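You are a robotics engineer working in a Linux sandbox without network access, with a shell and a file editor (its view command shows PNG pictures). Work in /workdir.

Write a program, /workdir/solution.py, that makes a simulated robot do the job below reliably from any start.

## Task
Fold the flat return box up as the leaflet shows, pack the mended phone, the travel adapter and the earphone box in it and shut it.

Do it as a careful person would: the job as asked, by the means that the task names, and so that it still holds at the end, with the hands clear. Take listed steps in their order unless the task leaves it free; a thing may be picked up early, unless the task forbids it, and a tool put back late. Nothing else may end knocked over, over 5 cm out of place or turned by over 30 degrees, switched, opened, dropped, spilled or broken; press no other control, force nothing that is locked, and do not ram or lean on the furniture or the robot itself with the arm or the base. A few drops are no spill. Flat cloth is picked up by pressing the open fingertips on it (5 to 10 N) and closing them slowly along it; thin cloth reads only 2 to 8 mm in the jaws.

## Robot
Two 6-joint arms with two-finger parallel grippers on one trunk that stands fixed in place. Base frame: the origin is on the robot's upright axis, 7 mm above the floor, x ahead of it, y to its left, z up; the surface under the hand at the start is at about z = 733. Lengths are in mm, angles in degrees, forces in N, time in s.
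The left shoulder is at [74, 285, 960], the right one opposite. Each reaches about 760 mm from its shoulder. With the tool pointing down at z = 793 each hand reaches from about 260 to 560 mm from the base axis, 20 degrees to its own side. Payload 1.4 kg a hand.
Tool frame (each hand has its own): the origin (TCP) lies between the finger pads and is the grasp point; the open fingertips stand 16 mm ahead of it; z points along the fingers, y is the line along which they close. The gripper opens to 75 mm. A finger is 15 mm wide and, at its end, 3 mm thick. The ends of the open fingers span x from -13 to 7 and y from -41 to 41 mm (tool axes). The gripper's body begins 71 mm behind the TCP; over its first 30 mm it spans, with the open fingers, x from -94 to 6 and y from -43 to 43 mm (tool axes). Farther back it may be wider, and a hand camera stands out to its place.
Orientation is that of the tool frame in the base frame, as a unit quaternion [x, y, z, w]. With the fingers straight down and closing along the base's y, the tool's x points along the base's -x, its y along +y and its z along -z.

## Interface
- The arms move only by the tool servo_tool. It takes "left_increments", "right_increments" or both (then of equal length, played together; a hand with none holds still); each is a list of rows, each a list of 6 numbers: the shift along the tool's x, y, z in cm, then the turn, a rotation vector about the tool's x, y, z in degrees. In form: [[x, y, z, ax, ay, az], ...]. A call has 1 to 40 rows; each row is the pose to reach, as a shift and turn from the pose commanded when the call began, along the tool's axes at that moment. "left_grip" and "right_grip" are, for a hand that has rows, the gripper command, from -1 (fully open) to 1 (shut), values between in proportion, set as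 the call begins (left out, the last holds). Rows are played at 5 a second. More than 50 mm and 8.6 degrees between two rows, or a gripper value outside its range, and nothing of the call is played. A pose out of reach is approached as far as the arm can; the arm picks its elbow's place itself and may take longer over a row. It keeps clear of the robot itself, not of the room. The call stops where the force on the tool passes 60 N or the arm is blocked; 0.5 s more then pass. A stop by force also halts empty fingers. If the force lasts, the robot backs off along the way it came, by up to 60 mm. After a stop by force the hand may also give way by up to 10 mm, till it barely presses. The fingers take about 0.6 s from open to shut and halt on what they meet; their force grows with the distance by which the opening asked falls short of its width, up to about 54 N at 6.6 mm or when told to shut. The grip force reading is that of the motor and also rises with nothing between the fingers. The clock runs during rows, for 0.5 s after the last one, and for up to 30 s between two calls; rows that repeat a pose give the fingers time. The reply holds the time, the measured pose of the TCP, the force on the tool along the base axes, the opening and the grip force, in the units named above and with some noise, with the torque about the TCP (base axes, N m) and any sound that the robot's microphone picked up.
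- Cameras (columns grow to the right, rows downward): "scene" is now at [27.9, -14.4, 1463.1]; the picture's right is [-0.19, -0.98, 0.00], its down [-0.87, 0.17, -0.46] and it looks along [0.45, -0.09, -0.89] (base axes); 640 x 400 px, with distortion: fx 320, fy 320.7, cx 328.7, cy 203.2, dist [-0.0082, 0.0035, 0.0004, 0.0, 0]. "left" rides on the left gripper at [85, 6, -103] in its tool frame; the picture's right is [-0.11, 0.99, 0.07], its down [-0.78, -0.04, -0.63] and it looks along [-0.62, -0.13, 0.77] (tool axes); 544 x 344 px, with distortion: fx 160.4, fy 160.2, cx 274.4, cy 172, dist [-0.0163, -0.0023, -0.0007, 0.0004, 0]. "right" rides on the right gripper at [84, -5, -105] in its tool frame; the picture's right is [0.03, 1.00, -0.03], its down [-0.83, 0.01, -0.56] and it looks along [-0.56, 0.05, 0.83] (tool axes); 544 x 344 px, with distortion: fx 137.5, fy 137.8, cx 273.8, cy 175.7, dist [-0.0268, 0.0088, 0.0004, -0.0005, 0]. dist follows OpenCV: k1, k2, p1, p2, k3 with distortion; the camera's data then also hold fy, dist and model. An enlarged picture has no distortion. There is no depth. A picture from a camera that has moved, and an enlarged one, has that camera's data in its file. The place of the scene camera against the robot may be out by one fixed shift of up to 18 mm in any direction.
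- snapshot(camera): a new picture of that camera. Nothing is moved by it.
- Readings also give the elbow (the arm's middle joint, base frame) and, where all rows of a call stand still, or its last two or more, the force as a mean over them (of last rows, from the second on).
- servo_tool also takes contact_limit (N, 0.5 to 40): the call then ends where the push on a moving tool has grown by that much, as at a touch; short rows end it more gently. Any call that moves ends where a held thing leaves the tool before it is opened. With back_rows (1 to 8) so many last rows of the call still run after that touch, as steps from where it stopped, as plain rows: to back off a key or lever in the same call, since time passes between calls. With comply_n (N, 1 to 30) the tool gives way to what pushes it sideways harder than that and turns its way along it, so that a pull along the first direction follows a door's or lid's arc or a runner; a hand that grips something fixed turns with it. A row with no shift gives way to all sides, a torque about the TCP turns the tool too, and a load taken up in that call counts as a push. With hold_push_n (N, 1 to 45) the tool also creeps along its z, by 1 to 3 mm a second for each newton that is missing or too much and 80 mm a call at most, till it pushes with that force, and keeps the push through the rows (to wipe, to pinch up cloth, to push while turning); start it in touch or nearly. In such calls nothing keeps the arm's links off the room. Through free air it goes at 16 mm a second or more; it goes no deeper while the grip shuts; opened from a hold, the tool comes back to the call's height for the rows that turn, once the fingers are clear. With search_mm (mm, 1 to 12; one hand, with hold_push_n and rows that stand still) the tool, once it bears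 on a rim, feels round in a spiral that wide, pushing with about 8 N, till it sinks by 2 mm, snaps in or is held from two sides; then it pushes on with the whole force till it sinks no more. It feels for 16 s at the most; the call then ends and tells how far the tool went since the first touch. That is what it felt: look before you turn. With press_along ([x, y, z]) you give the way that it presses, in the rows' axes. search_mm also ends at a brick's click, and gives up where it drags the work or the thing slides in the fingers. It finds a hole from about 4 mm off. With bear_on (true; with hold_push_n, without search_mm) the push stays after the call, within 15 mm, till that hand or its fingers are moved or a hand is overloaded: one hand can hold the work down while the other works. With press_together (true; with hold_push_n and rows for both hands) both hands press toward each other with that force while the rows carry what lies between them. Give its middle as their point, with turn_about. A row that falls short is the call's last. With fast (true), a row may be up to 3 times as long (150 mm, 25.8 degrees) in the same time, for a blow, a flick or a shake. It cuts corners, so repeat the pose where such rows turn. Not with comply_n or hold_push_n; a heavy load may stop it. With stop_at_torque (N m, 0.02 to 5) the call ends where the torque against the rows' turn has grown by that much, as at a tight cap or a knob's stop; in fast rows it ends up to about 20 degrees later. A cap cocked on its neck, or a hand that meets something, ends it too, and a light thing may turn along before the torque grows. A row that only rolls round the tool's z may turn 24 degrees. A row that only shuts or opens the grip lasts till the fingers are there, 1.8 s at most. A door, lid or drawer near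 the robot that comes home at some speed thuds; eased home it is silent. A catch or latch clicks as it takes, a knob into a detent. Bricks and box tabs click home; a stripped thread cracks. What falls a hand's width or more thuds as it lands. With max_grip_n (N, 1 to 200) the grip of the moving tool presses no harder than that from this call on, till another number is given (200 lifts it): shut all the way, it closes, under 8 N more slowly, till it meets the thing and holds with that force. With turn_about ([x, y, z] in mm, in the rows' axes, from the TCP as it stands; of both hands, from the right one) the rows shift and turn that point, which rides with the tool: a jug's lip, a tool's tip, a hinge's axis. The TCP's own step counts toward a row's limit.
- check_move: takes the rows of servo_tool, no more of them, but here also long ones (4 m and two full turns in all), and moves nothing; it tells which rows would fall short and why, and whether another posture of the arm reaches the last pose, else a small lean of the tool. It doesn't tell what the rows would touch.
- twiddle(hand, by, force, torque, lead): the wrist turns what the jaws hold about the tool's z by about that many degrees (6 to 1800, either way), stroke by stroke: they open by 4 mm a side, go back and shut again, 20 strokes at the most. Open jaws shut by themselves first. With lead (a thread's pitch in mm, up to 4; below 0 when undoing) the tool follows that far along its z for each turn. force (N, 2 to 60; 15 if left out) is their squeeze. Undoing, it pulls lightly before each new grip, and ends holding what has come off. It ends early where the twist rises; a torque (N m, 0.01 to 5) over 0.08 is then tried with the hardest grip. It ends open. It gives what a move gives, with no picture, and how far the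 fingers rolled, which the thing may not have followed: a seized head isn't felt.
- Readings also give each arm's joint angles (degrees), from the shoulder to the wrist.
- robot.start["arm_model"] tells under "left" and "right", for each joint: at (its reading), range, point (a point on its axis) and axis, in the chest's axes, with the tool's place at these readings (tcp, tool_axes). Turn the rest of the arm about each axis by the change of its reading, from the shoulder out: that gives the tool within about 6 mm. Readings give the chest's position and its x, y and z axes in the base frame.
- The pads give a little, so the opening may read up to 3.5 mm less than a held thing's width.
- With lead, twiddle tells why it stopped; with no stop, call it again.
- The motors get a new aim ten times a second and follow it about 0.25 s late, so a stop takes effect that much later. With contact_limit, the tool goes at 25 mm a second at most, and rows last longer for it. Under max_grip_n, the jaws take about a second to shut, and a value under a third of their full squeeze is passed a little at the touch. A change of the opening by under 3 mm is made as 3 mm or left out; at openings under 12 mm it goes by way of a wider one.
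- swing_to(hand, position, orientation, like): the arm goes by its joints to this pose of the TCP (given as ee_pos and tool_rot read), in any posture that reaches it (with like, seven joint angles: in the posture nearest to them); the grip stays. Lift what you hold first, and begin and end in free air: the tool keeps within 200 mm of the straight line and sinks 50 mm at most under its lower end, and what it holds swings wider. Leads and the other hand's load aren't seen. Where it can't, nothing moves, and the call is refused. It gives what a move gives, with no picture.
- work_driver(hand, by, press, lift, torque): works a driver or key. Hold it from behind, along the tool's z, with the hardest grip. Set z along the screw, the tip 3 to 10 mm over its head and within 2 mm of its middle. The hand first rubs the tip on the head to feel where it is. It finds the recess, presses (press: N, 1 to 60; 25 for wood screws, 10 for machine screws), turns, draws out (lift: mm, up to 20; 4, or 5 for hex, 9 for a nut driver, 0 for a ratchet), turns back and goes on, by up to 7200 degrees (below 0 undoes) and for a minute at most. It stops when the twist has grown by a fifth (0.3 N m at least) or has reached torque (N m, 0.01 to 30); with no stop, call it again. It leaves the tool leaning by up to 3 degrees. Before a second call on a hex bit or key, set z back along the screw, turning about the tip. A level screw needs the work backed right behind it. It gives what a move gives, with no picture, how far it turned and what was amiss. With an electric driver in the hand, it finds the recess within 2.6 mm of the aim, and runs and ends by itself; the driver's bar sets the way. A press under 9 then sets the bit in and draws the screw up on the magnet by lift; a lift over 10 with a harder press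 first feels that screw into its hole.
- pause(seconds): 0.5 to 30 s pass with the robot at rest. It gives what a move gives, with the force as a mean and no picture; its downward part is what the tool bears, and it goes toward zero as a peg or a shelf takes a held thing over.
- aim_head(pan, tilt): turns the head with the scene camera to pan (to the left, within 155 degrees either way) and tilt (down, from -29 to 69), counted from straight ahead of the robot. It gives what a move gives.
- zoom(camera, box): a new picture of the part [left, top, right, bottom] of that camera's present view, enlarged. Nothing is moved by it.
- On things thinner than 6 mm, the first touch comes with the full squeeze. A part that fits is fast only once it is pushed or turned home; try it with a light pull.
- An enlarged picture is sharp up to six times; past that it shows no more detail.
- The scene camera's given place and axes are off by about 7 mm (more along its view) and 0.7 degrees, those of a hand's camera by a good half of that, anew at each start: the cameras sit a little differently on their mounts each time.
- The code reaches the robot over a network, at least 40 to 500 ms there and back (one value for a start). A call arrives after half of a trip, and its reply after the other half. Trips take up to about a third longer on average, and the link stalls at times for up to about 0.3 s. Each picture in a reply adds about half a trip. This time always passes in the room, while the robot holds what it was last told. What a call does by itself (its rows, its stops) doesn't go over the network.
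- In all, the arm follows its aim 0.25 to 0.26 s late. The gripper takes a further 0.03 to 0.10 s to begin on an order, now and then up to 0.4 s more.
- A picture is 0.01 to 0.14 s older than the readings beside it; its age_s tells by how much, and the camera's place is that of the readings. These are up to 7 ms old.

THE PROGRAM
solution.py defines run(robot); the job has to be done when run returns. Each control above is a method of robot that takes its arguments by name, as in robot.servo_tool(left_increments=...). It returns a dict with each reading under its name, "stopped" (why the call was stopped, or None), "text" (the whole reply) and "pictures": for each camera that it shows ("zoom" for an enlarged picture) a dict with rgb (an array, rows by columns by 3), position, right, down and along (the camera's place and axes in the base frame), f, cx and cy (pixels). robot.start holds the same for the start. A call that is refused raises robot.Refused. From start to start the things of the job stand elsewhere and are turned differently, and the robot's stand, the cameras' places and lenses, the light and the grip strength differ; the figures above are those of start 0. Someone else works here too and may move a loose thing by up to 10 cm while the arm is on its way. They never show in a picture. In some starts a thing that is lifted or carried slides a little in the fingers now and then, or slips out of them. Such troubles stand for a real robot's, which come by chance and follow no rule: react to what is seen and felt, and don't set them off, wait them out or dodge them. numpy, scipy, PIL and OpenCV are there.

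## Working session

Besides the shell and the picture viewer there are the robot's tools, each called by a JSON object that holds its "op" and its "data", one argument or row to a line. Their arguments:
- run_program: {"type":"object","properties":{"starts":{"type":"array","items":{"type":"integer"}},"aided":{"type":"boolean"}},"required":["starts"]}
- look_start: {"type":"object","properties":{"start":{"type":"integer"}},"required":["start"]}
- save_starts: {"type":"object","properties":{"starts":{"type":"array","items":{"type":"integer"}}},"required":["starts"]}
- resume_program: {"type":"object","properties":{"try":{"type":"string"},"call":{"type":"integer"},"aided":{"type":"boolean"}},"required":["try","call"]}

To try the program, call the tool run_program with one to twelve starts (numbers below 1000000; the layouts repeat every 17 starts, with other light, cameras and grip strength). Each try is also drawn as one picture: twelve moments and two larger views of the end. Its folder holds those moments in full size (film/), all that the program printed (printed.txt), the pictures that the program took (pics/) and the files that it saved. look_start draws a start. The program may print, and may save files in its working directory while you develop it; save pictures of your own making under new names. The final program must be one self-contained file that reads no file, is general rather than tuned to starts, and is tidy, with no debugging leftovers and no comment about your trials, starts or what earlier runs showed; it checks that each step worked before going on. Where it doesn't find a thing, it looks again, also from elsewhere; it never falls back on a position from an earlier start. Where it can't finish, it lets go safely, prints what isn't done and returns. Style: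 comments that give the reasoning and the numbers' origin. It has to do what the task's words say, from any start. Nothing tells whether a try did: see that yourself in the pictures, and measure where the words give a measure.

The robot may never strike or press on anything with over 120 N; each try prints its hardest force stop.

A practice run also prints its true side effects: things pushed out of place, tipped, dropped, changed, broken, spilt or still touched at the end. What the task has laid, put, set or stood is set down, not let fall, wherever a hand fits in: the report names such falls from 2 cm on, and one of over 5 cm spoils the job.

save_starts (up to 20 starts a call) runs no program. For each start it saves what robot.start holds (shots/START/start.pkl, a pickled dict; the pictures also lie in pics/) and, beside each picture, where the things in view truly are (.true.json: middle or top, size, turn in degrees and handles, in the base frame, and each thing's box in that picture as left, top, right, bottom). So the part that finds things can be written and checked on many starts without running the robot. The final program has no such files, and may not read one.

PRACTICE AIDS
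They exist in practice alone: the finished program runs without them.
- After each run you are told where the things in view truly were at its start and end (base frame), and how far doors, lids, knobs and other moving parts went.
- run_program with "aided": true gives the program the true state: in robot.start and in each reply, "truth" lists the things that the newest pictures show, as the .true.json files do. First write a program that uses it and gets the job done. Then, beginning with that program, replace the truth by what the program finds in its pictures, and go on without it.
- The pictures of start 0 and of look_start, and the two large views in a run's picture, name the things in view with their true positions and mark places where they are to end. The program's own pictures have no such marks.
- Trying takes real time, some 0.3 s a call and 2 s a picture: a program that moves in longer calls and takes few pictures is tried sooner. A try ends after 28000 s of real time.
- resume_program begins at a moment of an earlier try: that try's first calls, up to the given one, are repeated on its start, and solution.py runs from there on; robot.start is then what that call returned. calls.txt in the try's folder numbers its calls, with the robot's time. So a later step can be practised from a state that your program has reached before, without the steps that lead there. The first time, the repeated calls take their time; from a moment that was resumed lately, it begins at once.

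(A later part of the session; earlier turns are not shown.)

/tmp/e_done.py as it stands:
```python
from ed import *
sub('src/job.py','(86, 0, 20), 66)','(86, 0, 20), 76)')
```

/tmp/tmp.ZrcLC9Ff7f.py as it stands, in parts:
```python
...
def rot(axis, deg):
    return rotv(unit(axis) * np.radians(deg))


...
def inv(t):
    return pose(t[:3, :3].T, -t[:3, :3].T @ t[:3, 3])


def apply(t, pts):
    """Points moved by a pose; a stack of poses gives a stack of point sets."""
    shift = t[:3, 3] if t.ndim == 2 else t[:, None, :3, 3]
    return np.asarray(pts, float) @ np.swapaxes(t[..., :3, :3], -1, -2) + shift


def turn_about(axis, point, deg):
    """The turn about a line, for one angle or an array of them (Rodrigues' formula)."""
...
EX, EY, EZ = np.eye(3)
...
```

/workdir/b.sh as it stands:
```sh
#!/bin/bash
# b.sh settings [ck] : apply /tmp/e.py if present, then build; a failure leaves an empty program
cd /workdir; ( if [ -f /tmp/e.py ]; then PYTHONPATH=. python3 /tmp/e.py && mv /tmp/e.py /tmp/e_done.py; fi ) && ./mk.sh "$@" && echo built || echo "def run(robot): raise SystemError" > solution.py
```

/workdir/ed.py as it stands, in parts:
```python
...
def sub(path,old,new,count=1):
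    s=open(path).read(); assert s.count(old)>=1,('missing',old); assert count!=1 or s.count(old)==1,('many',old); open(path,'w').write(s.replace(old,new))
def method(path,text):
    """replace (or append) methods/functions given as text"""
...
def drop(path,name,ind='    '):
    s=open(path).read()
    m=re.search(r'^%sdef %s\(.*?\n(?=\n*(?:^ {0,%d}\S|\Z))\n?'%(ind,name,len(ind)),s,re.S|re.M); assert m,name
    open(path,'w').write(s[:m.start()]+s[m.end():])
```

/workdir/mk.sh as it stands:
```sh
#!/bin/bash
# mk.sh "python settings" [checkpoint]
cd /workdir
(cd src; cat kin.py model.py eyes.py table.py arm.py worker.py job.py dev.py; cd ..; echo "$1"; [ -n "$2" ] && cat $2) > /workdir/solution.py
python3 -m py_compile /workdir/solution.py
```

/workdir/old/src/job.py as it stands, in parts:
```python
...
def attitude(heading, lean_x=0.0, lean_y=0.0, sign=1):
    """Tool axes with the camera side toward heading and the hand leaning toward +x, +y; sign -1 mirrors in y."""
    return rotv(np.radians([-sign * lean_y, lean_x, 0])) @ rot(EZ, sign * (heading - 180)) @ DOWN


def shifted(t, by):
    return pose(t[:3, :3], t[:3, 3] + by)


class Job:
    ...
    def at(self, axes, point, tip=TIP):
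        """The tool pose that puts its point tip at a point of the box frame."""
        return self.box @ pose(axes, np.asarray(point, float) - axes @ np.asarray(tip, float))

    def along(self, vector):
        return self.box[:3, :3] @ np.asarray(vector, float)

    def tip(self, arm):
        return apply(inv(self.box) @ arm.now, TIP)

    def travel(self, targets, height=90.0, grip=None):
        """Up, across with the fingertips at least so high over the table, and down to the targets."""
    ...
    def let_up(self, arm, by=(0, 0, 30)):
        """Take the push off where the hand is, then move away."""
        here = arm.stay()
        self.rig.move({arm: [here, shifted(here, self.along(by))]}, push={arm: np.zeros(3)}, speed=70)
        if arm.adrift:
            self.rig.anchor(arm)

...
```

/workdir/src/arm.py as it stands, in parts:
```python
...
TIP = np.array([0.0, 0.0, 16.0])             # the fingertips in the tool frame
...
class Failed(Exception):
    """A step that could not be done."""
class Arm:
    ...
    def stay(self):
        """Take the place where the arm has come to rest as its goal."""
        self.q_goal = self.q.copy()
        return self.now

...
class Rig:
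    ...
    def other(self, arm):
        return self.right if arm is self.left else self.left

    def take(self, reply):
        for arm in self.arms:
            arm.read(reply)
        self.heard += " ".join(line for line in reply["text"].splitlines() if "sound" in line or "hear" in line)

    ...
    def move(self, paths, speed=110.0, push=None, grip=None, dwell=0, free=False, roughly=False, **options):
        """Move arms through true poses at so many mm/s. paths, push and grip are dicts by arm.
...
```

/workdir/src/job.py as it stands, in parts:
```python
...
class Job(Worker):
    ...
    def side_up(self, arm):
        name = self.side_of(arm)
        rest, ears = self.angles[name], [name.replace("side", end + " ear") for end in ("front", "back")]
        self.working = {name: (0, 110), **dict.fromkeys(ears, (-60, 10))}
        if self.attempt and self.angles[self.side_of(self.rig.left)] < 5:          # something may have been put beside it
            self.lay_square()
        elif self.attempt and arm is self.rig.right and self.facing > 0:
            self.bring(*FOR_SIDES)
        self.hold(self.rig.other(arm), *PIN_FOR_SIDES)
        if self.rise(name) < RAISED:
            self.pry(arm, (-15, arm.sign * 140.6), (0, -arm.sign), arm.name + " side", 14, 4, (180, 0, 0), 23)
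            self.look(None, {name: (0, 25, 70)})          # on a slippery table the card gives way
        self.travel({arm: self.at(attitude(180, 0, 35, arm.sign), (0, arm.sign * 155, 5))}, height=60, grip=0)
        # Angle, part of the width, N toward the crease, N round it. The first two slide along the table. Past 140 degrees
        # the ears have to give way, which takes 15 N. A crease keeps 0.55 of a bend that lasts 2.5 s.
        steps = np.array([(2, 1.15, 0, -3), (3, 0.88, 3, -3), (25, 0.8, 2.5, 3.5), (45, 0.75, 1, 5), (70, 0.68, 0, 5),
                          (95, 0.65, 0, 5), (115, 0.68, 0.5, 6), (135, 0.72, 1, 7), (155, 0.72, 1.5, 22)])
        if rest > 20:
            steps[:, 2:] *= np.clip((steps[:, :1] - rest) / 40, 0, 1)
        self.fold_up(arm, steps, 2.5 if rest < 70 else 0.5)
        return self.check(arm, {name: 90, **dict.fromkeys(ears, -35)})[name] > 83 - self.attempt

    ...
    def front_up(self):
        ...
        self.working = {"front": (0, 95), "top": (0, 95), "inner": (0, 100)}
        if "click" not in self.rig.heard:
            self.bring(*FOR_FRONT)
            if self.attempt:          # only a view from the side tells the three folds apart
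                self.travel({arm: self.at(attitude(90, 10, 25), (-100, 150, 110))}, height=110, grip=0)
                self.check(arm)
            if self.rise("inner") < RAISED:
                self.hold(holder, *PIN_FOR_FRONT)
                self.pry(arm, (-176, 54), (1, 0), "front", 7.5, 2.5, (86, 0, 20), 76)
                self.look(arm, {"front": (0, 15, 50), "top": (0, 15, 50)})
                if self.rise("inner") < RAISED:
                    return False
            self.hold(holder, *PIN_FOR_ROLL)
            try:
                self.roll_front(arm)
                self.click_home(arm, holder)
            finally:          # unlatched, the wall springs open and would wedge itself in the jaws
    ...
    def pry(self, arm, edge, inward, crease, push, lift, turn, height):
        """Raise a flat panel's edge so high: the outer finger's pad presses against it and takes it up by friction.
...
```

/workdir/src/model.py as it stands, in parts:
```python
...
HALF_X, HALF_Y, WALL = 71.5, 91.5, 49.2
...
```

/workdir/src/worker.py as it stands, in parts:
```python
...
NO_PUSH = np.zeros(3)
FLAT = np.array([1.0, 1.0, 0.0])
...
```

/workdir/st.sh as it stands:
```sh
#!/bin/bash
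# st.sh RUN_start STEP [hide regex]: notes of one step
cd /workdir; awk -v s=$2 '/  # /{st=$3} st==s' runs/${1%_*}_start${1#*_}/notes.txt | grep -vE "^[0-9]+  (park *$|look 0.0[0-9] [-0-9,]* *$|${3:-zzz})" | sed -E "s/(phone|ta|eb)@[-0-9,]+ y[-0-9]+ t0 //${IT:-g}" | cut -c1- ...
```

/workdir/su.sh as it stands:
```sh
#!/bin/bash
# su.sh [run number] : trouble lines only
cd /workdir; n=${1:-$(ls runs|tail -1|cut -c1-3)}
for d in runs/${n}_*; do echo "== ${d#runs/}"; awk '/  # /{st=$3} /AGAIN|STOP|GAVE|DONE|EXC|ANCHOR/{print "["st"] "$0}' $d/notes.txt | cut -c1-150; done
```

{"op": "run_program", "data": {
  "starts": [91,92,93,94,95,96],
  "aided": true
}}

```text
start 91: the program ran to its end; ended at 1216 s after 510 calls; force stops 0; side effects: none; picture: runs/129_start91/film.png
truly, at the start (base frame, mm): flat return box middle [432.0, -137.0, 743.0], turned -69.0 degrees; mended phone middle [506.0, 188.0, 749.0], turned -26.0 degrees; flat return box inside top [433.0, -136.0, 744.0], turned -69.0 degrees; travel adapter middle [682.0, -329.0, 753.0], turned 2.0 degrees; earphone box middle [479.0, -406.0, 752.0], turned 35.0 degrees; flat return box right front ear middle [383.0, -280.0, 743.0], turned to -0.0 degrees (shut 90.0, open 0.0); flat return box left front ear middle [299.0, -64.0, 743.0], turned to -0.0 degrees (shut 90.0, open 0.0); flat return box right side middle [474.0, -245.0, 743.0], turned to 0.0 degrees (shut 90.0, open 0.0); flat return box left side middle [390.0, -29.0, 743.0], turned to 0.0 degrees (shut 90.0, open 0.0); flat return box wall top middle [316.0, -182.0, 743.0], turned to -0.0 degrees (shut 90.0, open 0.0); flat return box front wall middle [342.0, -172.0, 743.0], turned to -0.0 degrees (shut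 90.0, open 0.0); flat return box inner wall middle [290.0, -192.0, 743.0], turned to -0.0 degrees (shut 90.0, open 0.0); flat return box left back ear middle [479.0, 6.0, 743.0], turned to 0.0 degrees (shut 90.0, open 0.0); flat return box right back ear middle [563.0, -211.0, 743.0], turned to 0.0 degrees (shut 90.0, open 0.0); flat return box back wall middle [522.0, -102.0, 743.0], turned to -0.0 degrees (shut 90.0, open 0.0); flat return box left lid wing middle [571.0, 30.0, 743.0], turned to 0.0 degrees (shut 90.0, open 0.0)
truly, at the end (base frame, mm): flat return box middle [399.0, 55.0, 743.0], turned -87.0 degrees; blue charging lead middle [389.0, 311.0, 745.0]; green charging lead middle [441.0, 388.0, 743.0]; wide blue plug middle [485.0, 333.0, 746.0], turned -92.0 degrees; flat return box left side middle [394.0, 146.0, 767.0], turned to 90.4 degrees (shut 90.0, open 0.0); flat return box left lid wing middle [399.0, 140.0, 772.0], turned to 98.6 degrees (shut 90.0, open 0.0); narrow blue plug middle [498.0, 300.0, 745.0], turned -77.0 degrees; wide green plug middle [494.0, 476.0, 746.0], turned -61.0 degrees; flat return box wall top middle [331.0, 51.0, 792.0], turned to 92.6 degrees (shut 90.0, open 0.0); narrow green plug middle [563.0, 410.0, 745.0], turned -55.0 degrees; flat return box front wall middle [327.0, 51.0, 767.0], turned to 89.4 degrees (shut 90.0, open 0.0); flat return box inner wall middle [335.0, 51.0, 767.0], turned to 86.6 degrees (shut 90.0, open 0.0); flat return box lid flap middle [339.0, 52.0, 768.0], turned to 85.8 degrees (shut 90.0, open 0.0); flat return box lid middle [406.0, 56.0, 790.0], turned to 93.8 degrees (shut 90.0, open 0.0); flat return box right side middle [405.0, -36.0, 767.0], turned to 91.1 degrees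 (shut 90.0, open 0.0); flat return box right lid wing middle [409.0, -29.0, 772.0], turned to 97.0 degrees (shut 90.0, open 0.0)
truly, parts that move: flat return box right front ear turns from 90 (shut) to 0 (open) degrees: -0 at the start, -76.5 to 150.4 on the way, 89.6 at the end; flat return box left front ear turns from 90 (shut) to 0 (open) degrees: -0 at the start, -77.4 to 150.6 on the way, 89.6 at the end; flat return box right side turns from 90 (shut) to 0 (open) degrees: 0 at the start, 0 to 160.4 on the way, 91.1 at the end; flat return box left side turns from 90 (shut) to 0 (open) degrees: 0 at the start, 0 to 160.6 on the way, 90.4 at the end; flat return box wall top turns from 90 (shut) to 0 (open) degrees: -0 at the start, -0.1 to 98.5 on the way, 92.6 at the end; flat return box front wall turns from 90 (shut) to 0 (open) degrees: -0 at the start, -0 to 90.6 on the way, 89.4 at the end; flat return box inner wall turns from 90 (shut) to 0 (open) degrees: -0 at the start, -0 to 103.3 on the way, 86.6 at the end; flat return box left back ear turns from 90 (shut) to 0 (open) degrees: 0 at the start, -77.4 to 149.6 on the way, 89.5 at the end

start 92: the program ran to its end; ended at 653 s after 282 calls; force stops 0; side effects: none; picture: runs/129_start92/film.png
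truly, at the start (base frame, mm): flat return box middle [437.0, 18.0, 733.0], turned -103.0 degrees; mended phone middle [503.0, 202.0, 740.0], turned 167.0 degrees; flat return box inside top [439.0, 18.0, 734.0], turned -103.0 degrees; travel adapter middle [687.0, -179.0, 742.0], turned -153.0 degrees; earphone box middle [605.0, -236.0, 741.0], turned -75.0 degrees; flat return box wall top middle [316.0, 47.0, 733.0], turned to -0.0 degrees (shut 90.0, open 0.0); flat return box inner wall middle [290.0, 53.0, 733.0], turned to -0.0 degrees (shut 90.0, open 0.0); flat return box left front ear middle [369.0, 153.0, 733.0], turned to -0.0 degrees (shut 90.0, open 0.0); flat return box front wall middle [343.0, 40.0, 733.0], turned to -0.0 degrees (shut 90.0, open 0.0); flat return box right front ear middle [316.0, -73.0, 733.0], turned to -0.0 degrees (shut 90.0, open 0.0); flat return box left side middle [464.0, 131.0, 733.0], turned to 0.0 degrees (shut 90.0, open 0.0); flat return box right side middle [411.0, -95.0, 733.0], turned to 0.0 degrees (shut 90.0, open 0.0); flat return box right back ear middle [504.0, -117.0, 733.0], turned to 0.0 degrees (shut 90.0, open 0.0); flat return box left back ear middle [557.0, 109.0, 733.0], turned to 0.0 degrees (shut 90.0, open 0.0); blue charging lead middle [435.0, 321.0, 734.0]; flat return box back wall middle [531.0, -4.0, 733.0], turned to -0.0 degrees (shut 90.0, open 0.0)
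truly, at the end (base frame, mm): flat return box middle [482.0, -30.0, 733.0], turned -94.0 degrees; mended phone middle [503.0, 202.0, 740.0], turned 167.0 degrees; flat return box inside top [484.0, -30.0, 734.0], turned -94.0 degrees; travel adapter middle [687.0, -202.0, 742.0], turned -179.0 degrees; earphone box middle [605.0, -236.0, 741.0], turned -75.0 degrees; green charging lead middle [430.0, 409.0, 734.0]; blue charging lead middle [435.0, 321.0, 734.0]; wide blue plug middle [524.0, 399.0, 736.0], turned -72.0 degrees; wide green plug middle [518.0, 488.0, 736.0], turned -80.0 degrees; narrow green plug middle [542.0, 365.0, 735.0], turned -68.0 degrees; flat return box right front ear middle [410.0, -97.0, 765.0], turned to 92.3 degrees (shut 90.0, open 0.0); narrow blue plug middle [549.0, 280.0, 735.0], turned -90.0 degrees; flat return box right side middle [475.0, -129.0, 756.0], turned to 71.1 degrees (shut 90.0, open 0.0); flat return box left front ear middle [423.0, 40.0, 760.0], turned to 97.2 degrees (shut 90.0, open 0.0); flat return box wall top middle [364.0, -21.0, 740.0], turned to 121.3 degrees (shut 90.0, open 0.0); flat return box inner wall middle [390.0, -23.0, 743.0], turned to 52.7 degrees (shut 90.0, open 0.0)
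truly, parts that move: flat return box wall top turns from 90 (shut) to 0 (open) degrees: -0 at the start, -0.9 to 157.6 on the way, 121.3 at the end; flat return box inner wall turns from 90 (shut) to 0 (open) degrees: -0 at the start, -0.5 to 70.4 on the way, 52.7 at the end; flat return box left front ear turns from 90 (shut) to 0 (open) degrees: -0 at the start, -77.3 to 150.4 on the way, 97.2 at the end; flat return box front wall turns from 90 (shut) to 0 (open) degrees: -0 at the start, -3.4 to 67.5 on the way, 5.3 at the end; flat return box right front ear turns from 90 (shut) to 0 (open) degrees: -0 at the start, -76.6 to 151 on the way, 92.3 at the end; flat return box left side turns from 90 (shut) to 0 (open) degrees: 0 at the start, 0 to 160.6 on the way, 83.7 at the end; flat return box right side turns from 90 (shut) to 0 (open) degrees: 0 at the start, 0 to 160.4 on the way, 71.1 at the end; flat return box right back ear turns from 90 (shut) to 0 (open) degrees: 0 at the start, -76.5 to 149.8 on the way, 87.3 at the end

start 93: the program ran to its end; ended at 1139 s after 514 calls; force stops 0; side effects: none; picture: runs/129_start93/film.png
truly, at the start (base frame, mm): flat return box middle [481.0, -49.0, 745.0], turned -111.0 degrees; mended phone middle [455.0, 188.0, 753.0], turned -151.0 degrees; flat return box inside top [482.0, -50.0, 747.0], turned -111.0 degrees; travel adapter middle [500.0, -334.0, 755.0], turned 76.0 degrees; earphone box middle [405.0, -290.0, 754.0], turned 10.0 degrees; flat return box inner wall middle [340.0, 6.0, 745.0], turned to -0.0 degrees (shut 90.0, open 0.0); flat return box wall top middle [365.0, -4.0, 745.0], turned to -0.0 degrees (shut 90.0, open 0.0); flat return box right front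 ear middle [348.0, -122.0, 745.0], turned to -0.0 degrees (shut 90.0, open 0.0); flat return box left front ear middle [432.0, 94.0, 745.0], turned to -0.0 degrees (shut 90.0, open 0.0); flat return box front wall middle [391.0, -14.0, 745.0], turned to -0.0 degrees (shut 90.0, open 0.0); flat return box right side middle [439.0, -157.0, 745.0], turned to 0.0 degrees (shut 90.0, open 0.0); flat return box left side middle [523.0, 59.0, 745.0], turned to 0.0 degrees (shut 90.0, open 0.0); flat return box right back ear middle [528.0, -192.0, 745.0], turned to 0.0 degrees (shut 90.0, open 0.0); blue charging lead middle [377.0, 325.0, 746.0]; narrow blue plug middle [439.0, 307.0, 748.0], turned -60.0 degrees; flat return box back wall middle [571.0, -84.0, 745.0], turned to -0.0 degrees (shut 90.0, open 0.0)
truly, at the end (base frame, mm): flat return box middle [394.0, -15.0, 745.0], turned -86.0 degrees; green charging lead middle [346.0, 399.0, 746.0]; blue charging lead middle [377.0, 325.0, 746.0]; narrow blue plug middle [439.0, 307.0, 748.0], turned -60.0 degrees; wide green plug middle [436.0, 457.0, 748.0], turned -67.0 degrees; narrow green plug middle [450.0, 420.0, 748.0], turned -62.0 degrees; wide blue plug middle [508.0, 340.0, 748.0], turned -95.0 degrees; flat return box right side middle [401.0, -106.0, 770.0], turned to 91.5 degrees (shut 90.0, open 0.0); flat return box right lid wing middle [405.0, -101.0, 775.0], turned to 92.2 degrees (shut 90.0, open 0.0); flat return box left side middle [387.0, 76.0, 770.0], turned to 90.1 degrees (shut 90.0, open 0.0); flat return box left lid wing middle [392.0, 71.0, 775.0], turned to 94.0 degrees (shut 90.0, open 0.0); flat return box wall top middle [326.0, -20.0, 794.0], turned to 92.2 degrees (shut 90.0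, open 0.0); flat return box front wall middle [322.0, -21.0, 770.0], turned to 89.4 degrees (shut 90.0, open 0.0); flat return box inner wall middle [330.0, -20.0, 770.0], turned to 87.0 degrees (shut 90.0, open 0.0); flat return box lid flap middle [334.0, -20.0, 773.0], turned to 86.4 degrees (shut 90.0, open 0.0); charger switch middle [601.0, 522.0, 807.0], slid to 0.0 (shut 0.0, open 14.0)
truly, parts that move: flat return box inner wall turns from 90 (shut) to 0 (open) degrees: -0 at the start, -0 to 109.5 on the way, 87 at the end; flat return box wall top turns from 90 (shut) to 0 (open) degrees: -0 at the start, -0 to 98.5 on the way, 92.2 at the end; flat return box right front ear turns from 90 (shut) to 0 (open) degrees: -0 at the start, -76.1 to 150.4 on the way, 89.6 at the end; flat return box left front ear turns from 90 (shut) to 0 (open) degrees: -0 at the start, -77 to 148.4 on the way, 89.6 at the end; flat return box front wall turns from 90 (shut) to 0 (open) degrees: -0 at the start, -0 to 90.6 on the way, 89.4 at the end; flat return box right side turns from 90 (shut) to 0 (open) degrees: 0 at the start, 0 to 160.3 on the way, 91.5 at the end; flat return box left side turns from 90 (shut) to 0 (open) degrees: 0 at the start, 0 to 160.5 on the way, 90.1 at the end; flat return box right back ear turns from 90 (shut) to 0 (open) degrees: 0 at the start, -76.1 to 151.5 on the way, 89.5 at the end

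start 94: the program ran to its end; ended at 524 s after 237 calls; force stops 0; side effects: none; picture: runs/129_start94/film.png
truly, at the start (base frame, mm): flat return box middle [459.0, 4.0, 743.0], turned -90.0 degrees; mended phone middle [354.0, 244.0, 750.0], turned -31.0 degrees; flat return box inside top [461.0, 4.0, 745.0], turned -90.0 degrees; travel adapter middle [520.0, -229.0, 753.0], turned 150.0 degrees; earphone box middle [326.0, -193.0, 753.0], turned 164.0 degrees; flat return box left front ear middle [362.0, 120.0, 743.0], turned to -0.0 degrees (shut 90.0, open 0.0); flat return box right front ear middle [361.0, -112.0, 743.0], turned to -0.0 degrees (shut 90.0, open 0.0); flat return box inner wall middle [307.0, 5.0, 743.0], turned to -0.0 degrees (shut 90.0, open 0.0); flat return box wall top middle [335.0, 5.0, 743.0], turned to -0.0 degrees (shut 90.0, open 0.0); flat return box front wall middle [363.0, 4.0, 743.0], turned to -0.0 degrees (shut 90.0, open 0.0); flat return box left side middle [460.0, 120.0, 743.0], turned to 0.0 degrees (shut 90.0, open 0.0); flat return box right side middle [458.0, -112.0, 743.0], turned to 0.0 degrees (shut 90.0, open 0.0); narrow blue plug middle [384.0, 331.0, 746.0], turned -88.0 degrees; flat return box left back ear middle [555.0, 119.0, 743.0], turned to 0.0 degrees (shut 90.0, open 0.0); flat return box right back ear middle [554.0, -113.0, 743.0], turned to 0.0 degrees (shut 90.0, open 0.0); flat return box back wall middle [555.0, 3.0, 743.0], turned to -0.0 degrees (shut 90.0, open 0.0)
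truly, at the end (base frame, mm): flat return box middle [449.0, 3.0, 743.0], turned -91.0 degrees; mended phone middle [354.0, 244.0, 750.0], turned -31.0 degrees; flat return box inside top [451.0, 3.0, 745.0], turned -91.0 degrees; travel adapter middle [520.0, -229.0, 753.0], turned 150.0 degrees; earphone box middle [326.0, -193.0, 753.0], turned 164.0 degrees; blue charging lead middle [295.0, 396.0, 744.0]; green charging lead middle [301.0, 492.0, 744.0]; narrow blue plug middle [384.0, 331.0, 746.0], turned -88.0 degrees; wide blue plug middle [409.0, 458.0, 746.0], turned -74.0 degrees; flat return box left front ear middle [380.0, 66.0, 768.0], turned to 87.6 degrees (shut 90.0, open 0.0); flat return box left side middle [450.0, 94.0, 768.0], turned to 90.1 degrees (shut 90.0, open 0.0); flat return box right front ear middle [379.0, -58.0, 767.0], turned to 88.8 degrees (shut 90.0, open 0.0); charger switch middle [530.0, 593.0, 805.0], slid to 0.0 (shut 0.0, open 14.0); flat return box right side middle [448.0, -88.0, 768.0], turned to 90.9 degrees (shut 90.0, open 0.0); flat return box inner wall middle [297.0, 4.0, 744.0], turned to -0.9 degrees (shut 90.0, open 0.0); flat return box wall top middle [325.0, 4.0, 744.0], turned to -0.8 degrees (shut 90.0, open 0.0)
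truly, parts that move: flat return box left front ear turns from 90 (shut) to 0 (open) degrees: -0 at the start, -76.6 to 150.3 on the way, 87.6 at the end; flat return box right front ear turns from 90 (shut) to 0 (open) degrees: -0 at the start, -77.6 to 151.9 on the way, 88.8 at the end; flat return box inner wall turns from 90 (shut) to 0 (open) degrees: -0 at the start, -0.9 to 12.3 on the way, -0.9 at the end; flat return box wall top turns from 90 (shut) to 0 (open) degrees: -0 at the start, -0.8 to 13.3 on the way, -0.8 at the end; flat return box front wall turns from 90 (shut) to 0 (open) degrees: -0 at the start, -0 to 12.7 on the way, 0.9 at the end; flat return box left side turns from 90 (shut) to 0 (open) degrees: 0 at the start, 0 to 160.4 on the way, 90.1 at the end; flat return box right side turns from 90 (shut) to 0 (open) degrees: 0 at the start, 0 to 160.7 on the way, 90.9 at the end; flat return box left back ear turns from 90 (shut) to 0 (open) degrees: 0 at the start, -76.5 to 147.1 on the way, 85.9 at the end

start 95: the program ran to its end; ended at 665 s after 281 calls; force stops 0; side effects: none; picture: runs/129_start95/film.png
truly, at the start (base frame, mm): flat return box middle [434.0, -66.0, 748.0], turned 84.0 degrees; mended phone middle [362.0, 169.0, 755.0], turned 157.0 degrees; flat return box inside top [432.0, -66.0, 750.0], turned 84.0 degrees; travel adapter middle [319.0, -244.0, 757.0], turned -5.0 degrees; earphone box middle [388.0, -363.0, 757.0], turned 171.0 degrees; flat return box right lid wing middle [257.0, 60.0, 748.0], turned to 0.0 degrees (shut 90.0, open 0.0); flat return box lid middle [248.0, -45.0, 748.0], turned to -0.0 degrees (shut 90.0, open 0.0); flat return box right back ear middle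 [352.0, 60.0, 748.0], turned to 0.0 degrees (shut 90.0, open 0.0); flat return box left back ear middle [326.0, -171.0, 748.0], turned to 0.0 degrees (shut 90.0, open 0.0); flat return box back wall middle [338.0, -55.0, 748.0], turned to -0.0 degrees (shut 90.0, open 0.0); flat return box left lid wing middle [233.0, -150.0, 748.0], turned to 0.0 degrees (shut 90.0, open 0.0); flat return box lid flap middle [162.0, -36.0, 748.0], turned to -0.0 degrees (shut 90.0, open 0.0); flat return box left side middle [421.0, -181.0, 748.0], turned to 0.0 degrees (shut 90.0, open 0.0); flat return box right side middle [447.0, 50.0, 748.0], turned to 0.0 degrees (shut 90.0, open 0.0); narrow blue plug middle [418.0, 206.0, 750.0], turned -115.0 degrees; flat return box left front ear middle [518.0, -192.0, 748.0], turned to -0.0 degrees (shut 90.0, open 0.0)
truly, at the end (base frame, mm): flat return box middle [442.0, -26.0, 748.0], turned -95.0 degrees; mended phone middle [362.0, 169.0, 755.0], turned 157.0 degrees; flat return box inside top [444.0, -26.0, 750.0], turned -95.0 degrees; travel adapter middle [527.0, -262.0, 757.0], turned 55.0 degrees; earphone box middle [388.0, -363.0, 757.0], turned 171.0 degrees; green charging lead middle [324.0, 472.0, 749.0]; blue charging lead middle [318.0, 275.0, 749.0]; narrow green plug middle [391.0, 408.0, 750.0], turned -139.0 degrees; wide blue plug middle [417.0, 337.0, 751.0], turned -63.0 degrees; wide green plug middle [440.0, 447.0, 751.0], turned -110.0 degrees; narrow blue plug middle [418.0, 206.0, 750.0], turned -115.0 degrees; flat return box right front ear middle [369.0, -82.0, 772.0], turned to 89.0 degrees (shut 90.0, open 0.0); flat return box right side middle [435.0, -117.0, 773.0], turned to 91.1 degrees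 (shut 90.0, open 0.0); charger switch middle [585.0, 470.0, 809.0], slid to 0.0 (shut 0.0, open 14.0); flat return box left front ear middle [379.0, 41.0, 772.0], turned to 88.7 degrees (shut 90.0, open 0.0); flat return box left side middle [450.0, 64.0, 773.0], turned to 91.7 degrees (shut 90.0, open 0.0)
truly, parts that move: flat return box right lid wing turns from 90 (shut) to 0 (open) degrees: 0 at the start, 0 to 1.2 on the way, 1.1 at the end; flat return box lid turns from 90 (shut) to 0 (open) degrees: -0 at the start, -0 to 3.9 on the way, -0 at the end; flat return box right back ear turns from 90 (shut) to 0 (open) degrees: 0 at the start, -76.6 to 147.1 on the way, 85.5 at the end; flat return box left back ear turns from 90 (shut) to 0 (open) degrees: 0 at the start, -78 to 146 on the way, 84.7 at the end; flat return box back wall turns from 90 (shut) to 0 (open) degrees: -0 at the start, -0.2 to 5 on the way, -0 at the end; flat return box left lid wing turns from 90 (shut) to 0 (open) degrees: 0 at the start, 0 to 0 on the way, 0 at the end; flat return box lid flap turns from 90 (shut) to 0 (open) degrees: -0 at the start, -0 to -0 on the way, -0 at the end; flat return box left side turns from 90 (shut) to 0 (open) degrees: 0 at the start, 0 to 160.8 on the way, 91.7 at the end

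start 96: the program ran to its end; ended at 539 s after 229 calls; force stops 0; side effects: none; picture: runs/129_start96/film.png
truly, at the start (base frame, mm): flat return box middle [421.0, -94.0, 750.0], turned -89.0 degrees; mended phone middle [589.0, 217.0, 757.0], turned -1.0 degrees; flat return box inside top [423.0, -94.0, 752.0], turned -89.0 degrees; travel adapter middle [514.0, -287.0, 759.0], turned -6.0 degrees; earphone box middle [317.0, -340.0, 759.0], turned 3.0 degrees; flat return box left front ear middle [322.0, 20.0, 750.0], turned to -0.0 degrees (shut 90.0, open 0.0); flat return box inner wall middle [270.0, -97.0, 750.0], turned to -0.0 degrees (shut 90.0, open 0.0); flat return box wall top middle [297.0, -96.0, 750.0], turned to -0.0 degrees (shut 90.0, open 0.0); flat return box left side middle [419.0, 22.0, 750.0], turned to 0.0 degrees (shut 90.0, open 0.0); flat return box front wall middle [325.0, -96.0, 750.0], turned to -0.0 degrees (shut 90.0, open 0.0); flat return box right front ear middle [326.0, -212.0, 750.0], turned to -0.0 degrees (shut 90.0, open 0.0); flat return box right side middle [424.0, -210.0, 750.0], turned to 0.0 degrees (shut 90.0, open 0.0); flat return box left back ear middle [515.0, 24.0, 750.0], turned to 0.0 degrees (shut 90.0, open 0.0); flat return box back wall middle [518.0, -92.0, 750.0], turned to -0.0 degrees (shut 90.0, open 0.0); flat return box right back ear middle [519.0, -208.0, 750.0], turned to 0.0 degrees (shut 90.0, open 0.0); flat return box left lid wing middle [609.0, 15.0, 750.0], turned to 0.0 degrees (shut 90.0, open 0.0)
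truly, at the end (base frame, mm): flat return box middle [449.0, 1.0, 750.0], turned -90.0 degrees; mended phone middle [589.0, 217.0, 757.0], turned -1.0 degrees; flat return box inside top [450.0, 1.0, 752.0], turned -90.0 degrees; travel adapter middle [514.0, -287.0, 759.0], turned -6.0 degrees; earphone box middle [317.0, -340.0, 759.0], turned 3.0 degrees; blue charging lead middle [397.0, 369.0, 751.0]; green charging lead middle [346.0, 507.0, 751.0]; narrow green plug middle [456.0, 434.0, 752.0], turned -118.0 degrees; narrow blue plug middle [490.0, 355.0, 752.0], turned -71.0 degrees; wide blue plug middle [511.0, 406.0, 753.0], turned -80.0 degrees; flat return box right front ear middle [380.0, -61.0, 774.0], turned to 89.2 degrees (shut 90.0, open 0.0); flat return box left front ear middle [379.0, 63.0, 774.0], turned to 87.9 degrees (shut 90.0, open 0.0); flat return box right side middle [449.0, -90.0, 775.0], turned to 90.5 degrees (shut 90.0, open 0.0); flat return box left side middle [449.0, 93.0, 775.0], turned to 90.4 degrees (shut 90.0, open 0.0); flat return box inner wall middle [297.0, 1.0, 751.0], turned to -0.2 degrees (shut 90.0, open 0.0); charger switch middle [599.0, 571.0, 811.0], slid to 0.0 (shut 0.0, open 14.0)
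truly, parts that move: flat return box left front ear turns from 90 (shut) to 0 (open) degrees: -0 at the start, -76 to 151.1 on the way, 87.9 at the end; flat return box inner wall turns from 90 (shut) to 0 (open) degrees: -0 at the start, -0.2 to 10.2 on the way, -0.2 at the end; flat return box wall top turns from 90 (shut) to 0 (open) degrees: -0 at the start, -0.4 to 10.9 on the way, -0.4 at the end; flat return box left side turns from 90 (shut) to 0 (open) degrees: 0 at the start, 0 to 160.2 on the way, 90.4 at the end; flat return box front wall turns from 90 (shut) to 0 (open) degrees: -0 at the start, -0 to 9.5 on the way, 0.7 at the end; flat return box right front ear turns from 90 (shut) to 0 (open) degrees: -0 at the start, -76 to 152.5 on the way, 89.2 at the end; flat return box right side turns from 90 (shut) to 0 (open) degrees: 0 at the start, 0 to 160.2 on the way, 90.5 at the end; flat return box left back ear turns from 90 (shut) to 0 (open) degrees: 0 at the start, -76 to 147.5 on the way, 86.2 at the end
```

```bash
cd /workdir && ./su.sh 129; ./st.sh 129_94 7 | head -60; grep -n "def pry" -A48 /tmp/job_before_pad.py | cut -d- -f2- | grep -v "# DEV"; grep -n "self.pry" /tmp/job_before_pad.py
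```

```text
== 129_start91
[16] 507 DONE
== 129_start92
[7] 223 AGAIN front_up the front wall has not closed between the jaws
[7] 257 AGAIN front_up the finger has slipped off the front wall
[7] 281 AGAIN front_up the front wall has not closed between the jaws
[7] 281 GAVE UP 7 rolling the front wall over
== 129_start93
[16] 511 DONE
== 129_start94
[7] 191 AGAIN front_up it did not hold
[7] 212 AGAIN front_up it did not hold
[7] 233 AGAIN front_up it did not hold
[7] 233 GAVE UP 7 rolling the front wall over
== 129_start95
[7] 218 AGAIN front_up it did not hold
[7] 239 AGAIN front_up it did not hold
[7] 277 AGAIN front_up it did not hold
[7] 277 GAVE UP 7 rolling the front wall over
== 129_start96
[7] 187 AGAIN front_up it did not hold
[7] 206 AGAIN front_up it did not hold
[7] 225 AGAIN front_up it did not hold
[7] 225 GAVE UP 7 rolling the front wall over
157  # 7 front_up 435,5,0
163  pinch r -1,-91,28 F 0,-1,0 w2 
164  brought r -1,-91,27 F -1,-1,2 w2 
169  look 0.01 1,0,-1 ls 91/90 rs 91/91
172  hold r -30,36,-2 F 0,-5,30 
177  open l -166,58,4 F -7,1,11 w28 
178  bear l -162,58,5 F -8,2,7 w28 
179  lift l -161,59,7 F -8,0,-1 w28 
180  lift l -160,58,13 F -8,0,-1 w28 front=3 
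181  lift l -159,59,20 F -8,2,0 w28 front=5 top=4 inner=4 
182  lift l -157,59,28 F -8,2,1 w28 front=7 top=7 inner=6 
183  lift l -154,58,34 F -8,2,2 w28 front=9 
184  lift l -151,58,41 F -8,2,1 w28 front=12 top=11 inner=10 
185  lift l -124,51,53 F 1,0,0 w28 front=1 top=-1 inner=-0 
186  lift l -104,44,63 F 0,1,0 w28 
189  let go l -113,43,85 F 1,-1,-1 w28 
191  look 0.01 1,-1,0 front 1/1 top 2/-1
191 AGAIN front_up it did not hold
194  look 0.01 1,-1,0 front 0/1 top 2/-1 inner 0/-0
198  open l -167,58,4 F -8,1,10 w28 
199  bear l -161,58,5 F -8,0,7 w28 
200  lift l -159,58,7 F -9,1,0 w28 
201  lift l -159,58,12 F -9,0,-1 w28 
202  lift l -157,58,21 F -10,2,2 w28 front=5 top=5 inner=4 
203  lift l -155,58,28 F -10,2,1 w28 top=8 inner=7 
204  lift l -153,58,34 F -10,1,2 w28 front=9 top=10 
205  lift l -149,58,41 F -8,2,1 w28 front=11 top=12 inner=11 
206  lift l -148,57,46 F -7,0,0 w28 
207  lift l -98,42,64 F 0,-1,0 w28 front=1 top=-1 inner=-1 
210  let go l -107,43,87 F 2,-1,0 w28 
212  look 0.01 1,-1,0 front 0/1 top 0/-1
212 AGAIN front_up it did not hold
215  look 0.01 0,0,0 front 0/1 top 1/-1 inner 1/-1
219  open l -165,58,5 F -7,0,10 w28 
220  bear l -160,59,5 F -10,0,6 w29 
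221  lift l -159,59,7 F -9,-1,-1 w29 
222  lift l -158,58,12 F -10,1,-1 w29 
223  lift l -157,59,20 F -10,1,1 w29 front=4 top=5 inner=5 
224  lift l -154,59,29 F -10,1,1 w29 top=9 inner=8 
225  lift l -152,58,35 F -10,1,2 w29 front=8 top=11 inner=10 
226  lift l -149,58,42 F -10,1,2 w29 front=10 
227  lift l -147,58,46 F -8,1,1 w29 top=13 
228  lift l -96,45,67 F 1,-1,0 w28 front=1 top=-1 inner=-1 
231  let go l -100,44,91 F 3,0,-1 w28 
233  look 0.01 1,-1,0 front 0/1 top 0/-1
233 AGAIN front_up it did not hold
233 GAVE UP 7 rolling the front wall over
237  end 
141:    def pry(self, arm, edge, inward, crease, push, lift, turn, bites=1):
        """Raise a flat panel: a fingertip presses against its cut edge and takes it up by friction.

        The finger's flank overhangs by 15 degrees, so the hand leans back as soon as the edge is off the table. Where it
        can't, a first short bite leaves the edge some millimetres up, so that in the second it cannot roll off the tip.
        """
        rig, holder, push = self.rig, self.rig.other(arm), push + min(self.attempt, 2)
        edge, inward = np.array([*edge, 0.0]), np.array([*inward, 0.0])
        axes = rot(np.cross(inward, EZ), 2.5) @ attitude(*turn, arm.sign)
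        corner = TIP + (0, 9.5 * np.sign(axes[:, 1] @ inward), 0)
        # On a slippery table 6 N slide the card, so the holder pushes back for just as long as the finger bears on the edge.
        pin, brace = holder.push, holder.push - self.along(0.5 * push * inward)
        self.travel({arm: self.at(axes, edge - 9 * inward + 25 * EZ)}, height=65, grip=0)
        for bite in range(1, bites + 1):
            rig.move({arm: self.at(axes, edge - 9 * inward - 2 * EZ)}, speed=40, dwell=1)
            rig.move({arm: shifted(arm.stay(), self.along(2 * inward - EZ))}, push={arm: self.along(4 * inward - 8 * EZ)})
            # The fingertips may stick on the table; opening them brings one to the edge all the same.
            rig.move({arm: arm.goal}, grip={arm: 14}, dwell=4)
            if self.tip(arm)[2] > 8:
                raise Failed("something lies beside the card")
            rig.move({arm: shifted(arm.stay(), self.along(inward)), holder: holder.goal},
                     push={arm: self.along(push * inward - 7 * EZ), holder: brace}, dwell=1)
            if (self.tip(arm) - edge) @ inward > 18:
                raise Failed("the finger has slipped over the card's edge")
            from_pin, (_, point, axis, _) = self.tip(arm) + axes @ (corner - TIP) - self.tip(holder) * FLAT, PANELS[crease]
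            for angles in ((0.5, 2, 3.5 if bites > 1 else 6), range(9, 50, 5))[:1 + (bite == bites)]:
                path, forces, braces, start = [], [], [], from_pin + self.tip(holder) * FLAT
                for angle in angles:
                    fold = turn_about(axis, (*point, 0), angle)
                    lean = rot(np.cross(inward, EZ), min(2 * angle, 12) * (bites == 1))
                    path.append(self.at(lean @ axes, start + apply(fold, edge) - edge, corner))
                    # The push turns less than the path: it would hold down a short panel that lags behind.
                    fade = np.interp(angle, (6, 20, 55), (1, 1, 0.7) if bite == 1 else (1, 0.6, 0.4))
                    force = fade * push * inward + lift * min(1.0, 0.1 + angle / 22) * EZ
                    forces.append(self.along(rot(axis, angle * (0.5 if bites == 1 else 1)) @ force))
                    braces.append(pin + (brace - pin) * fade * np.interp(angle, (15, 45), (1, 0)))          # as the crease gives way
                rig.move({arm: path, holder: [holder.goal] * len(path)}, push={arm: forces, holder: braces}, speed=40)
                if angle > 9 or (self.tip(arm) - self.tip(holder) - from_pin) @ inward > 12:          # done, or slipped off
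                    rig.move({arm: arm.stay(), holder: holder.goal}, push={arm: NO_PUSH, holder: pin})
                    self.let_up(arm, -22 * inward + 12 * EZ)          # back along the arc, since the panel follows the finger
                    return
            rig.move({arm: arm.stay(), holder: holder.goal}, push={arm: NO_PUSH, holder: pin})
37:            self.pry(arm, (-15, arm.sign * 140.6), (0, -arm.sign), arm.name + " side", 16, 5, (180, 0, 0))
71:                self.pry(arm, (-176, 54), (1, 0), "front", 11, 3, (86, 0, 20), bites=2)
```

```bash
cd /workdir && cat > /tmp/e.py <<'E'
from ed import *
drop('src/job.py','pry')
method('src/job.py','''    def bear_on_edge(self, arm, beside, edge, inward, push, opening, down):
        """Stand the fingers on the table beside a flat panel and press one against its cut edge with push (N).

        On a slippery table 6 N slide the card, so the holding hand pushes back.
        """
        rig, holder = self.rig, self.rig.other(arm)
        rig.move({arm: beside}, speed=40, dwell=1)
        rig.move({arm: shifted(arm.stay(), self.along(2 * inward - 1.5 * EZ))}, push={arm: self.along(4.5 * inward - (down + 1) * EZ)})
        rig.move({arm: arm.goal}, grip={arm: opening}, dwell=4)          # this brings the tip to the edge even if it sticks on the table
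        self.say("open", arm)  # DEV
        if self.tip(arm)[2] > 8 + opening / 10:
            raise Failed("something lies beside the card")
        rig.move({arm: shifted(arm.stay(), self.along(inward)), holder: holder.goal},
                 push={arm: self.along(push * inward - down * EZ), holder: holder.push - self.along(0.5 * push * inward)}, dwell=1)
        self.say("bear", arm)  # DEV
        if (self.tip(arm) - edge) @ inward > 18:
            raise Failed("the finger has slipped over the card's edge")
''')
method('src/job.py','''    def pry_side(self, arm):
        """Raise a flat side by some 30 degrees: the outer finger's pad presses against its edge and takes it up by friction.

        The hand leans back until the other finger hovers over the card. It then turns with the panel, since the tip
        rides over the edge once it stands 30 degrees askew on it. Opened any wider, it would meet the holding hand.
        """
        rig, holder, s, push = self.rig, self.rig.other(arm), arm.sign, 14 + self.attempt % 3
        edge, inward, pin = np.array([-15, s * 140.6, 0]), -s * EY, holder.push
        axes = rot(EX, -s * 11) @ attitude(180, 0, 0, s)
        pad = TIP - (0, 14 * np.sign(axes[:, 1] @ inward), 0)

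        def from_pin():          # on a slippery table the card gives way, and the holder with it
            return apply(inv(self.frame) @ arm.now, pad) - self.tip(holder) * FLAT
        self.travel({arm: self.at(axes, edge - 2 * inward + 25 * EZ, pad)}, height=65, grip=42)
        self.bear_on_edge(arm, self.at(axes, edge - 2 * inward - EZ, pad), edge + 14 * inward, inward, push, 28, 5)
        bite = from_pin()
        for angle in (1, *range(5, 50, 4)):
            lifted = apply(turn_about(s * EX, (0, s * HALF_Y, 0), angle), edge) - edge
            place = self.at(rot(s * EX, min(angle, 18)) @ axes, bite + self.tip(holder) * FLAT + lifted, pad)
            # The push turns less than the path: it would hold down a panel that lags behind.
            fade = np.interp(angle, (6, 22, 50), (1, 0.8, 0.45))
            force = rot(s * EX, 0.72 * angle) @ (fade * push * inward + 4 * min(1.0, angle / 13) * EZ)
            rig.move({arm: place, holder: holder.goal},
                     push={arm: self.along(force), holder: pin - self.along(0.5 * fade * push * inward)}, speed=40)
            self.say("lift", arm)  # DEV
            way = from_pin() - bite
            if way[2] > 23 or way @ inward > 10 + 0.6 * way[2]:          # done, or slipped off
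                break
        rig.take(self.robot.pause(seconds=2))
        rig.move({arm: arm.stay(), holder: holder.goal}, push={arm: NO_PUSH, holder: pin})
        self.let_up(arm, -14 * inward + 20 * EZ)
        self.say("let go", arm)  # DEV
''')
method('src/job.py','''    def pry_front(self, arm):
        """Raise the end of the front's three panels, which curls up more steeply than a side: here the finger's flank bites.

        A first short bite leaves the edge some millimetres up, so that in the second it cannot roll off the tip.
        The push fades on the way up, since 11 N would buckle the creases once they are bent.
        """
        rig, holder, push = self.rig, self.rig.other(arm), 11 + min(self.attempt, 2)
        edge, pin = np.array([-176.0, 54, 0]), holder.push
        axes = rot(-EY, 2.5) @ attitude(86, 0, 20)
        corner = TIP + (0, 9.5 * np.sign(axes[0, 1]), 0)
        self.travel({arm: self.at(axes, edge + (-9, 0, 25))}, height=65, grip=0)
        for stages, fades in (([(0.5, 2, 3.5)], (1, 1, 1)), ([(0.5, 2, 3.5), range(9, 50, 5)], (1, 0.6, 0.4))):
            self.bear_on_edge(arm, self.at(axes, edge - (9, 0, 2)), edge, EX, push, 14, 7)
            from_pin = self.tip(arm) + axes @ (corner - TIP) - self.tip(holder) * FLAT
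            for angles in stages:
                path, forces, braces, start = [], [], [], from_pin + self.tip(holder) * FLAT
                for angle in angles:
                    fade = np.interp(angle, (6, 20, 55), fades)
                    path.append(self.at(axes, start + apply(turn_about(EY, (-HALF_X, 0, 0), angle), edge) - edge, corner))
                    forces.append(self.along(rot(EY, angle) @ (fade * push, 0, 3 * min(1.0, 0.1 + angle / 22))))
                    braces.append(pin - self.along(0.5 * push * fade * np.interp(angle, (15, 45), (1, 0)) * EX))
                rig.move({arm: path, holder: [holder.goal] * len(path)}, push={arm: forces, holder: braces}, speed=40)
                self.say("lift", arm)  # DEV
                slipped = (self.tip(arm) - self.tip(holder) - from_pin)[0] > 12
                if slipped:
                    break
            rig.move({arm: arm.stay(), holder: holder.goal}, push={arm: NO_PUSH, holder: pin})
            if slipped:
                break
        self.let_up(arm, (-22, 0, 12))          # back along the arc, since the panel follows the finger
        self.say("let go", arm)  # DEV
''')
sub('src/job.py','''self.pry(arm, (-15, arm.sign * 140.6), (0, -arm.sign), arm.name + " side", 14, 4, (180, 0, 0), 23)''','self.pry_side(arm)')
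sub('src/job.py','''self.pry(arm, (-176, 54), (1, 0), "front", 7.5, 2.5, (86, 0, 20), 76)''','self.pry_front(arm)')
E
cat ed.py; sed -n 1,45p src/model.py; sed -n 141,195p /tmp/job_before_pad.py | grep -n DEV
```

```text
import re
def sub(path,old,new,count=1):
    s=open(path).read(); assert s.count(old)>=1,('missing',old); assert count!=1 or s.count(old)==1,('many',old); open(path,'w').write(s.replace(old,new))
def method(path,text):
    """replace (or append) methods/functions given as text"""
    s=open(path).read(); ind=re.match(r'\n*( *)',text).group(1)
    for part in re.split(r'\n+(?=%sdef )'%ind,'\n'+text.strip('\n'))[1:]:
        name=re.match(r' *def (\w+)',part).group(1)
        m=re.search(r'^%sdef %s\(.*?\n(?=\n*(?:^ {0,%d}\S|\Z))'%(ind,name,len(ind)),s,re.S|re.M)
        s=s[:m.start()]+part+'\n'+s[m.end():] if m else s.rstrip('\n')+'\n\n'+('' if ind else '\n')+part+'\n'
    open(path,'w').write(s)

def drop(path,name,ind='    '):
    s=open(path).read()
    m=re.search(r'^%sdef %s\(.*?\n(?=\n*(?:^ {0,%d}\S|\Z))\n?'%(ind,name,len(ind)),s,re.S|re.M); assert m,name
    open(path,'w').write(s[:m.start()]+s[m.end():])


# ---------------------------------------------------------------- the box
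# Box frame: origin on the table under the middle of the floor panel, x toward the lid, y to the left, z up.
# The die-cut (mm) was measured in enlarged pictures of the flat blank.
CARD = 3.0
HALF_X, HALF_Y, WALL = 71.5, 91.5, 49.2


def _both_halves(points):
    return points + [(x, -y) for x, y in points[::-1]]


def _panels():
    """name: (parent, a point of the crease, the axis of the fold, the flat outline counter-clockwise)."""
    p = {"floor": (None, None, None, _both_halves([(71.5, 91.5), (-71.5, 91.5)])),
         "front": ("floor", (-71.5, 0), EY, _both_halves([(-71.5, 92.8), (-120.7, 92.8)])),
         "top": ("front", (-120.7, 0), EY, _both_halves([(-120.7, 88.6), (-127.4, 88.6)])),
         "inner": ("top", (-127.4, 0), EY, _both_halves([(-127.4, 88.6), (-174.3, 85.6), (-174.3, 67.5), (-177.3, 65.5),
                                                         (-177.3, 35), (-174.3, 33)])),
         "back": ("floor", (71.5, 0), -EY, _both_halves([(121, 91.5), (71.5, 91.5)])),
         "lid": ("back", (121, 0), -EY, _both_halves([(253.5, 87.2), (121, 87.2)])),
         "flap": ("lid", (253.5, 0), -EY, _both_halves([(293.5, 72), (253.5, 82)]))}
    for s, side in ((1, "left"), (-1, "right")):
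        def half(points):
            return [(x, s * y) for x, y in points][::s]
        p[side + " side"] = ("floor", (0, s * 91.5), s * EX, half([(68.5, 91.5), (68.5, 140.6), (-68.5, 140.6), (-68.5, 91.5)]))
        p[side + " front ear"] = (side + " side", (-68.3, 0), EY,
                                  half([(-68.3, 94.7), (-68.3, 138.5), (-108.3, 138.5), (-128, 128.3), (-128, 94.7)]))
        p[side + " back ear"] = (side + " side", (68.3, 0), -EY,
                                 half([(125.3, 94.8), (125.3, 128.4), (105.7, 138.5), (68.3, 138.5), (68.3, 94.8)]))
        p[side + " wing"] = ("lid", (0, s * 87.2), s * EX,
                             half([(247.3, 87.2), (232.5, 127.7), (172.4, 127.7), (156.6, 120), (143.7, 111.5), (135, 103.5),
                                   (129, 94.5), (127.5, 87.2)]))
    return p


PANELS = _panels()
FOLDS = [n for n in PANELS if n != "floor"]
# Folds that hang on one another.
LID_GROUPS = [("back", "lid", "flap"), ("left wing", "right wing")]
TRAY_GROUPS = [(s + " side", s + " front ear", s + " back ear") for s in ("left", "right")] + [("front", "top", "inner")]
SLOTS = [[(-67, y0), (-67, y1), (-62.3, y1), (-62.3, y0)] for y0, y1 in ((32, 68.6), (-68.6, -32))]


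19:            self.say("open", arm)  # DEV
24:            self.say("bear", arm)  # DEV
39:                if FINE:  # DEV
40:                    for p, f, b in zip(path[:-1], forces, braces): rig.move({arm: p, holder: holder.goal}, push={arm: f, holder: b}, speed=40); self.say("fine", arm)  # DEV
41:                    path, forces, braces = path[-1:], forces[-1:], braces[-1:]  # DEV
43:                self.say("lift", arm)  # DEV
47:                    self.say("let go", arm)  # DEV
51:            self.say("bitten", arm)  # DEV
```

```bash
cd /workdir && sed -i 's|> 8 + opening / 10:|> 10:|' /tmp/e.py && ./b.sh "" && grep -n "def attitude" -A8 src/*.py
```

```text
built
src/worker.py:12:def attitude(heading, lean_x=0.0, lean_y=0.0, sign=1):
src/worker.py-13-    """Tool axes with the camera side toward heading and the hand leaning toward +x, +y; sign -1 mirrors in y."""
src/worker.py-14-    return rotv(np.radians([-sign * lean_y, lean_x, 0])) @ rot(EZ, sign * (heading - 180)) @ DOWN
src/worker.py-15-
src/worker.py-16-
src/worker.py-17-def tip_at(axes, point, tip=TIP):
src/worker.py-18-    """The tool pose that puts its point tip at a point."""
src/worker.py-19-    return pose(axes, np.asarray(point, float) - axes @ np.asarray(tip, float))
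src/worker.py-20-
```

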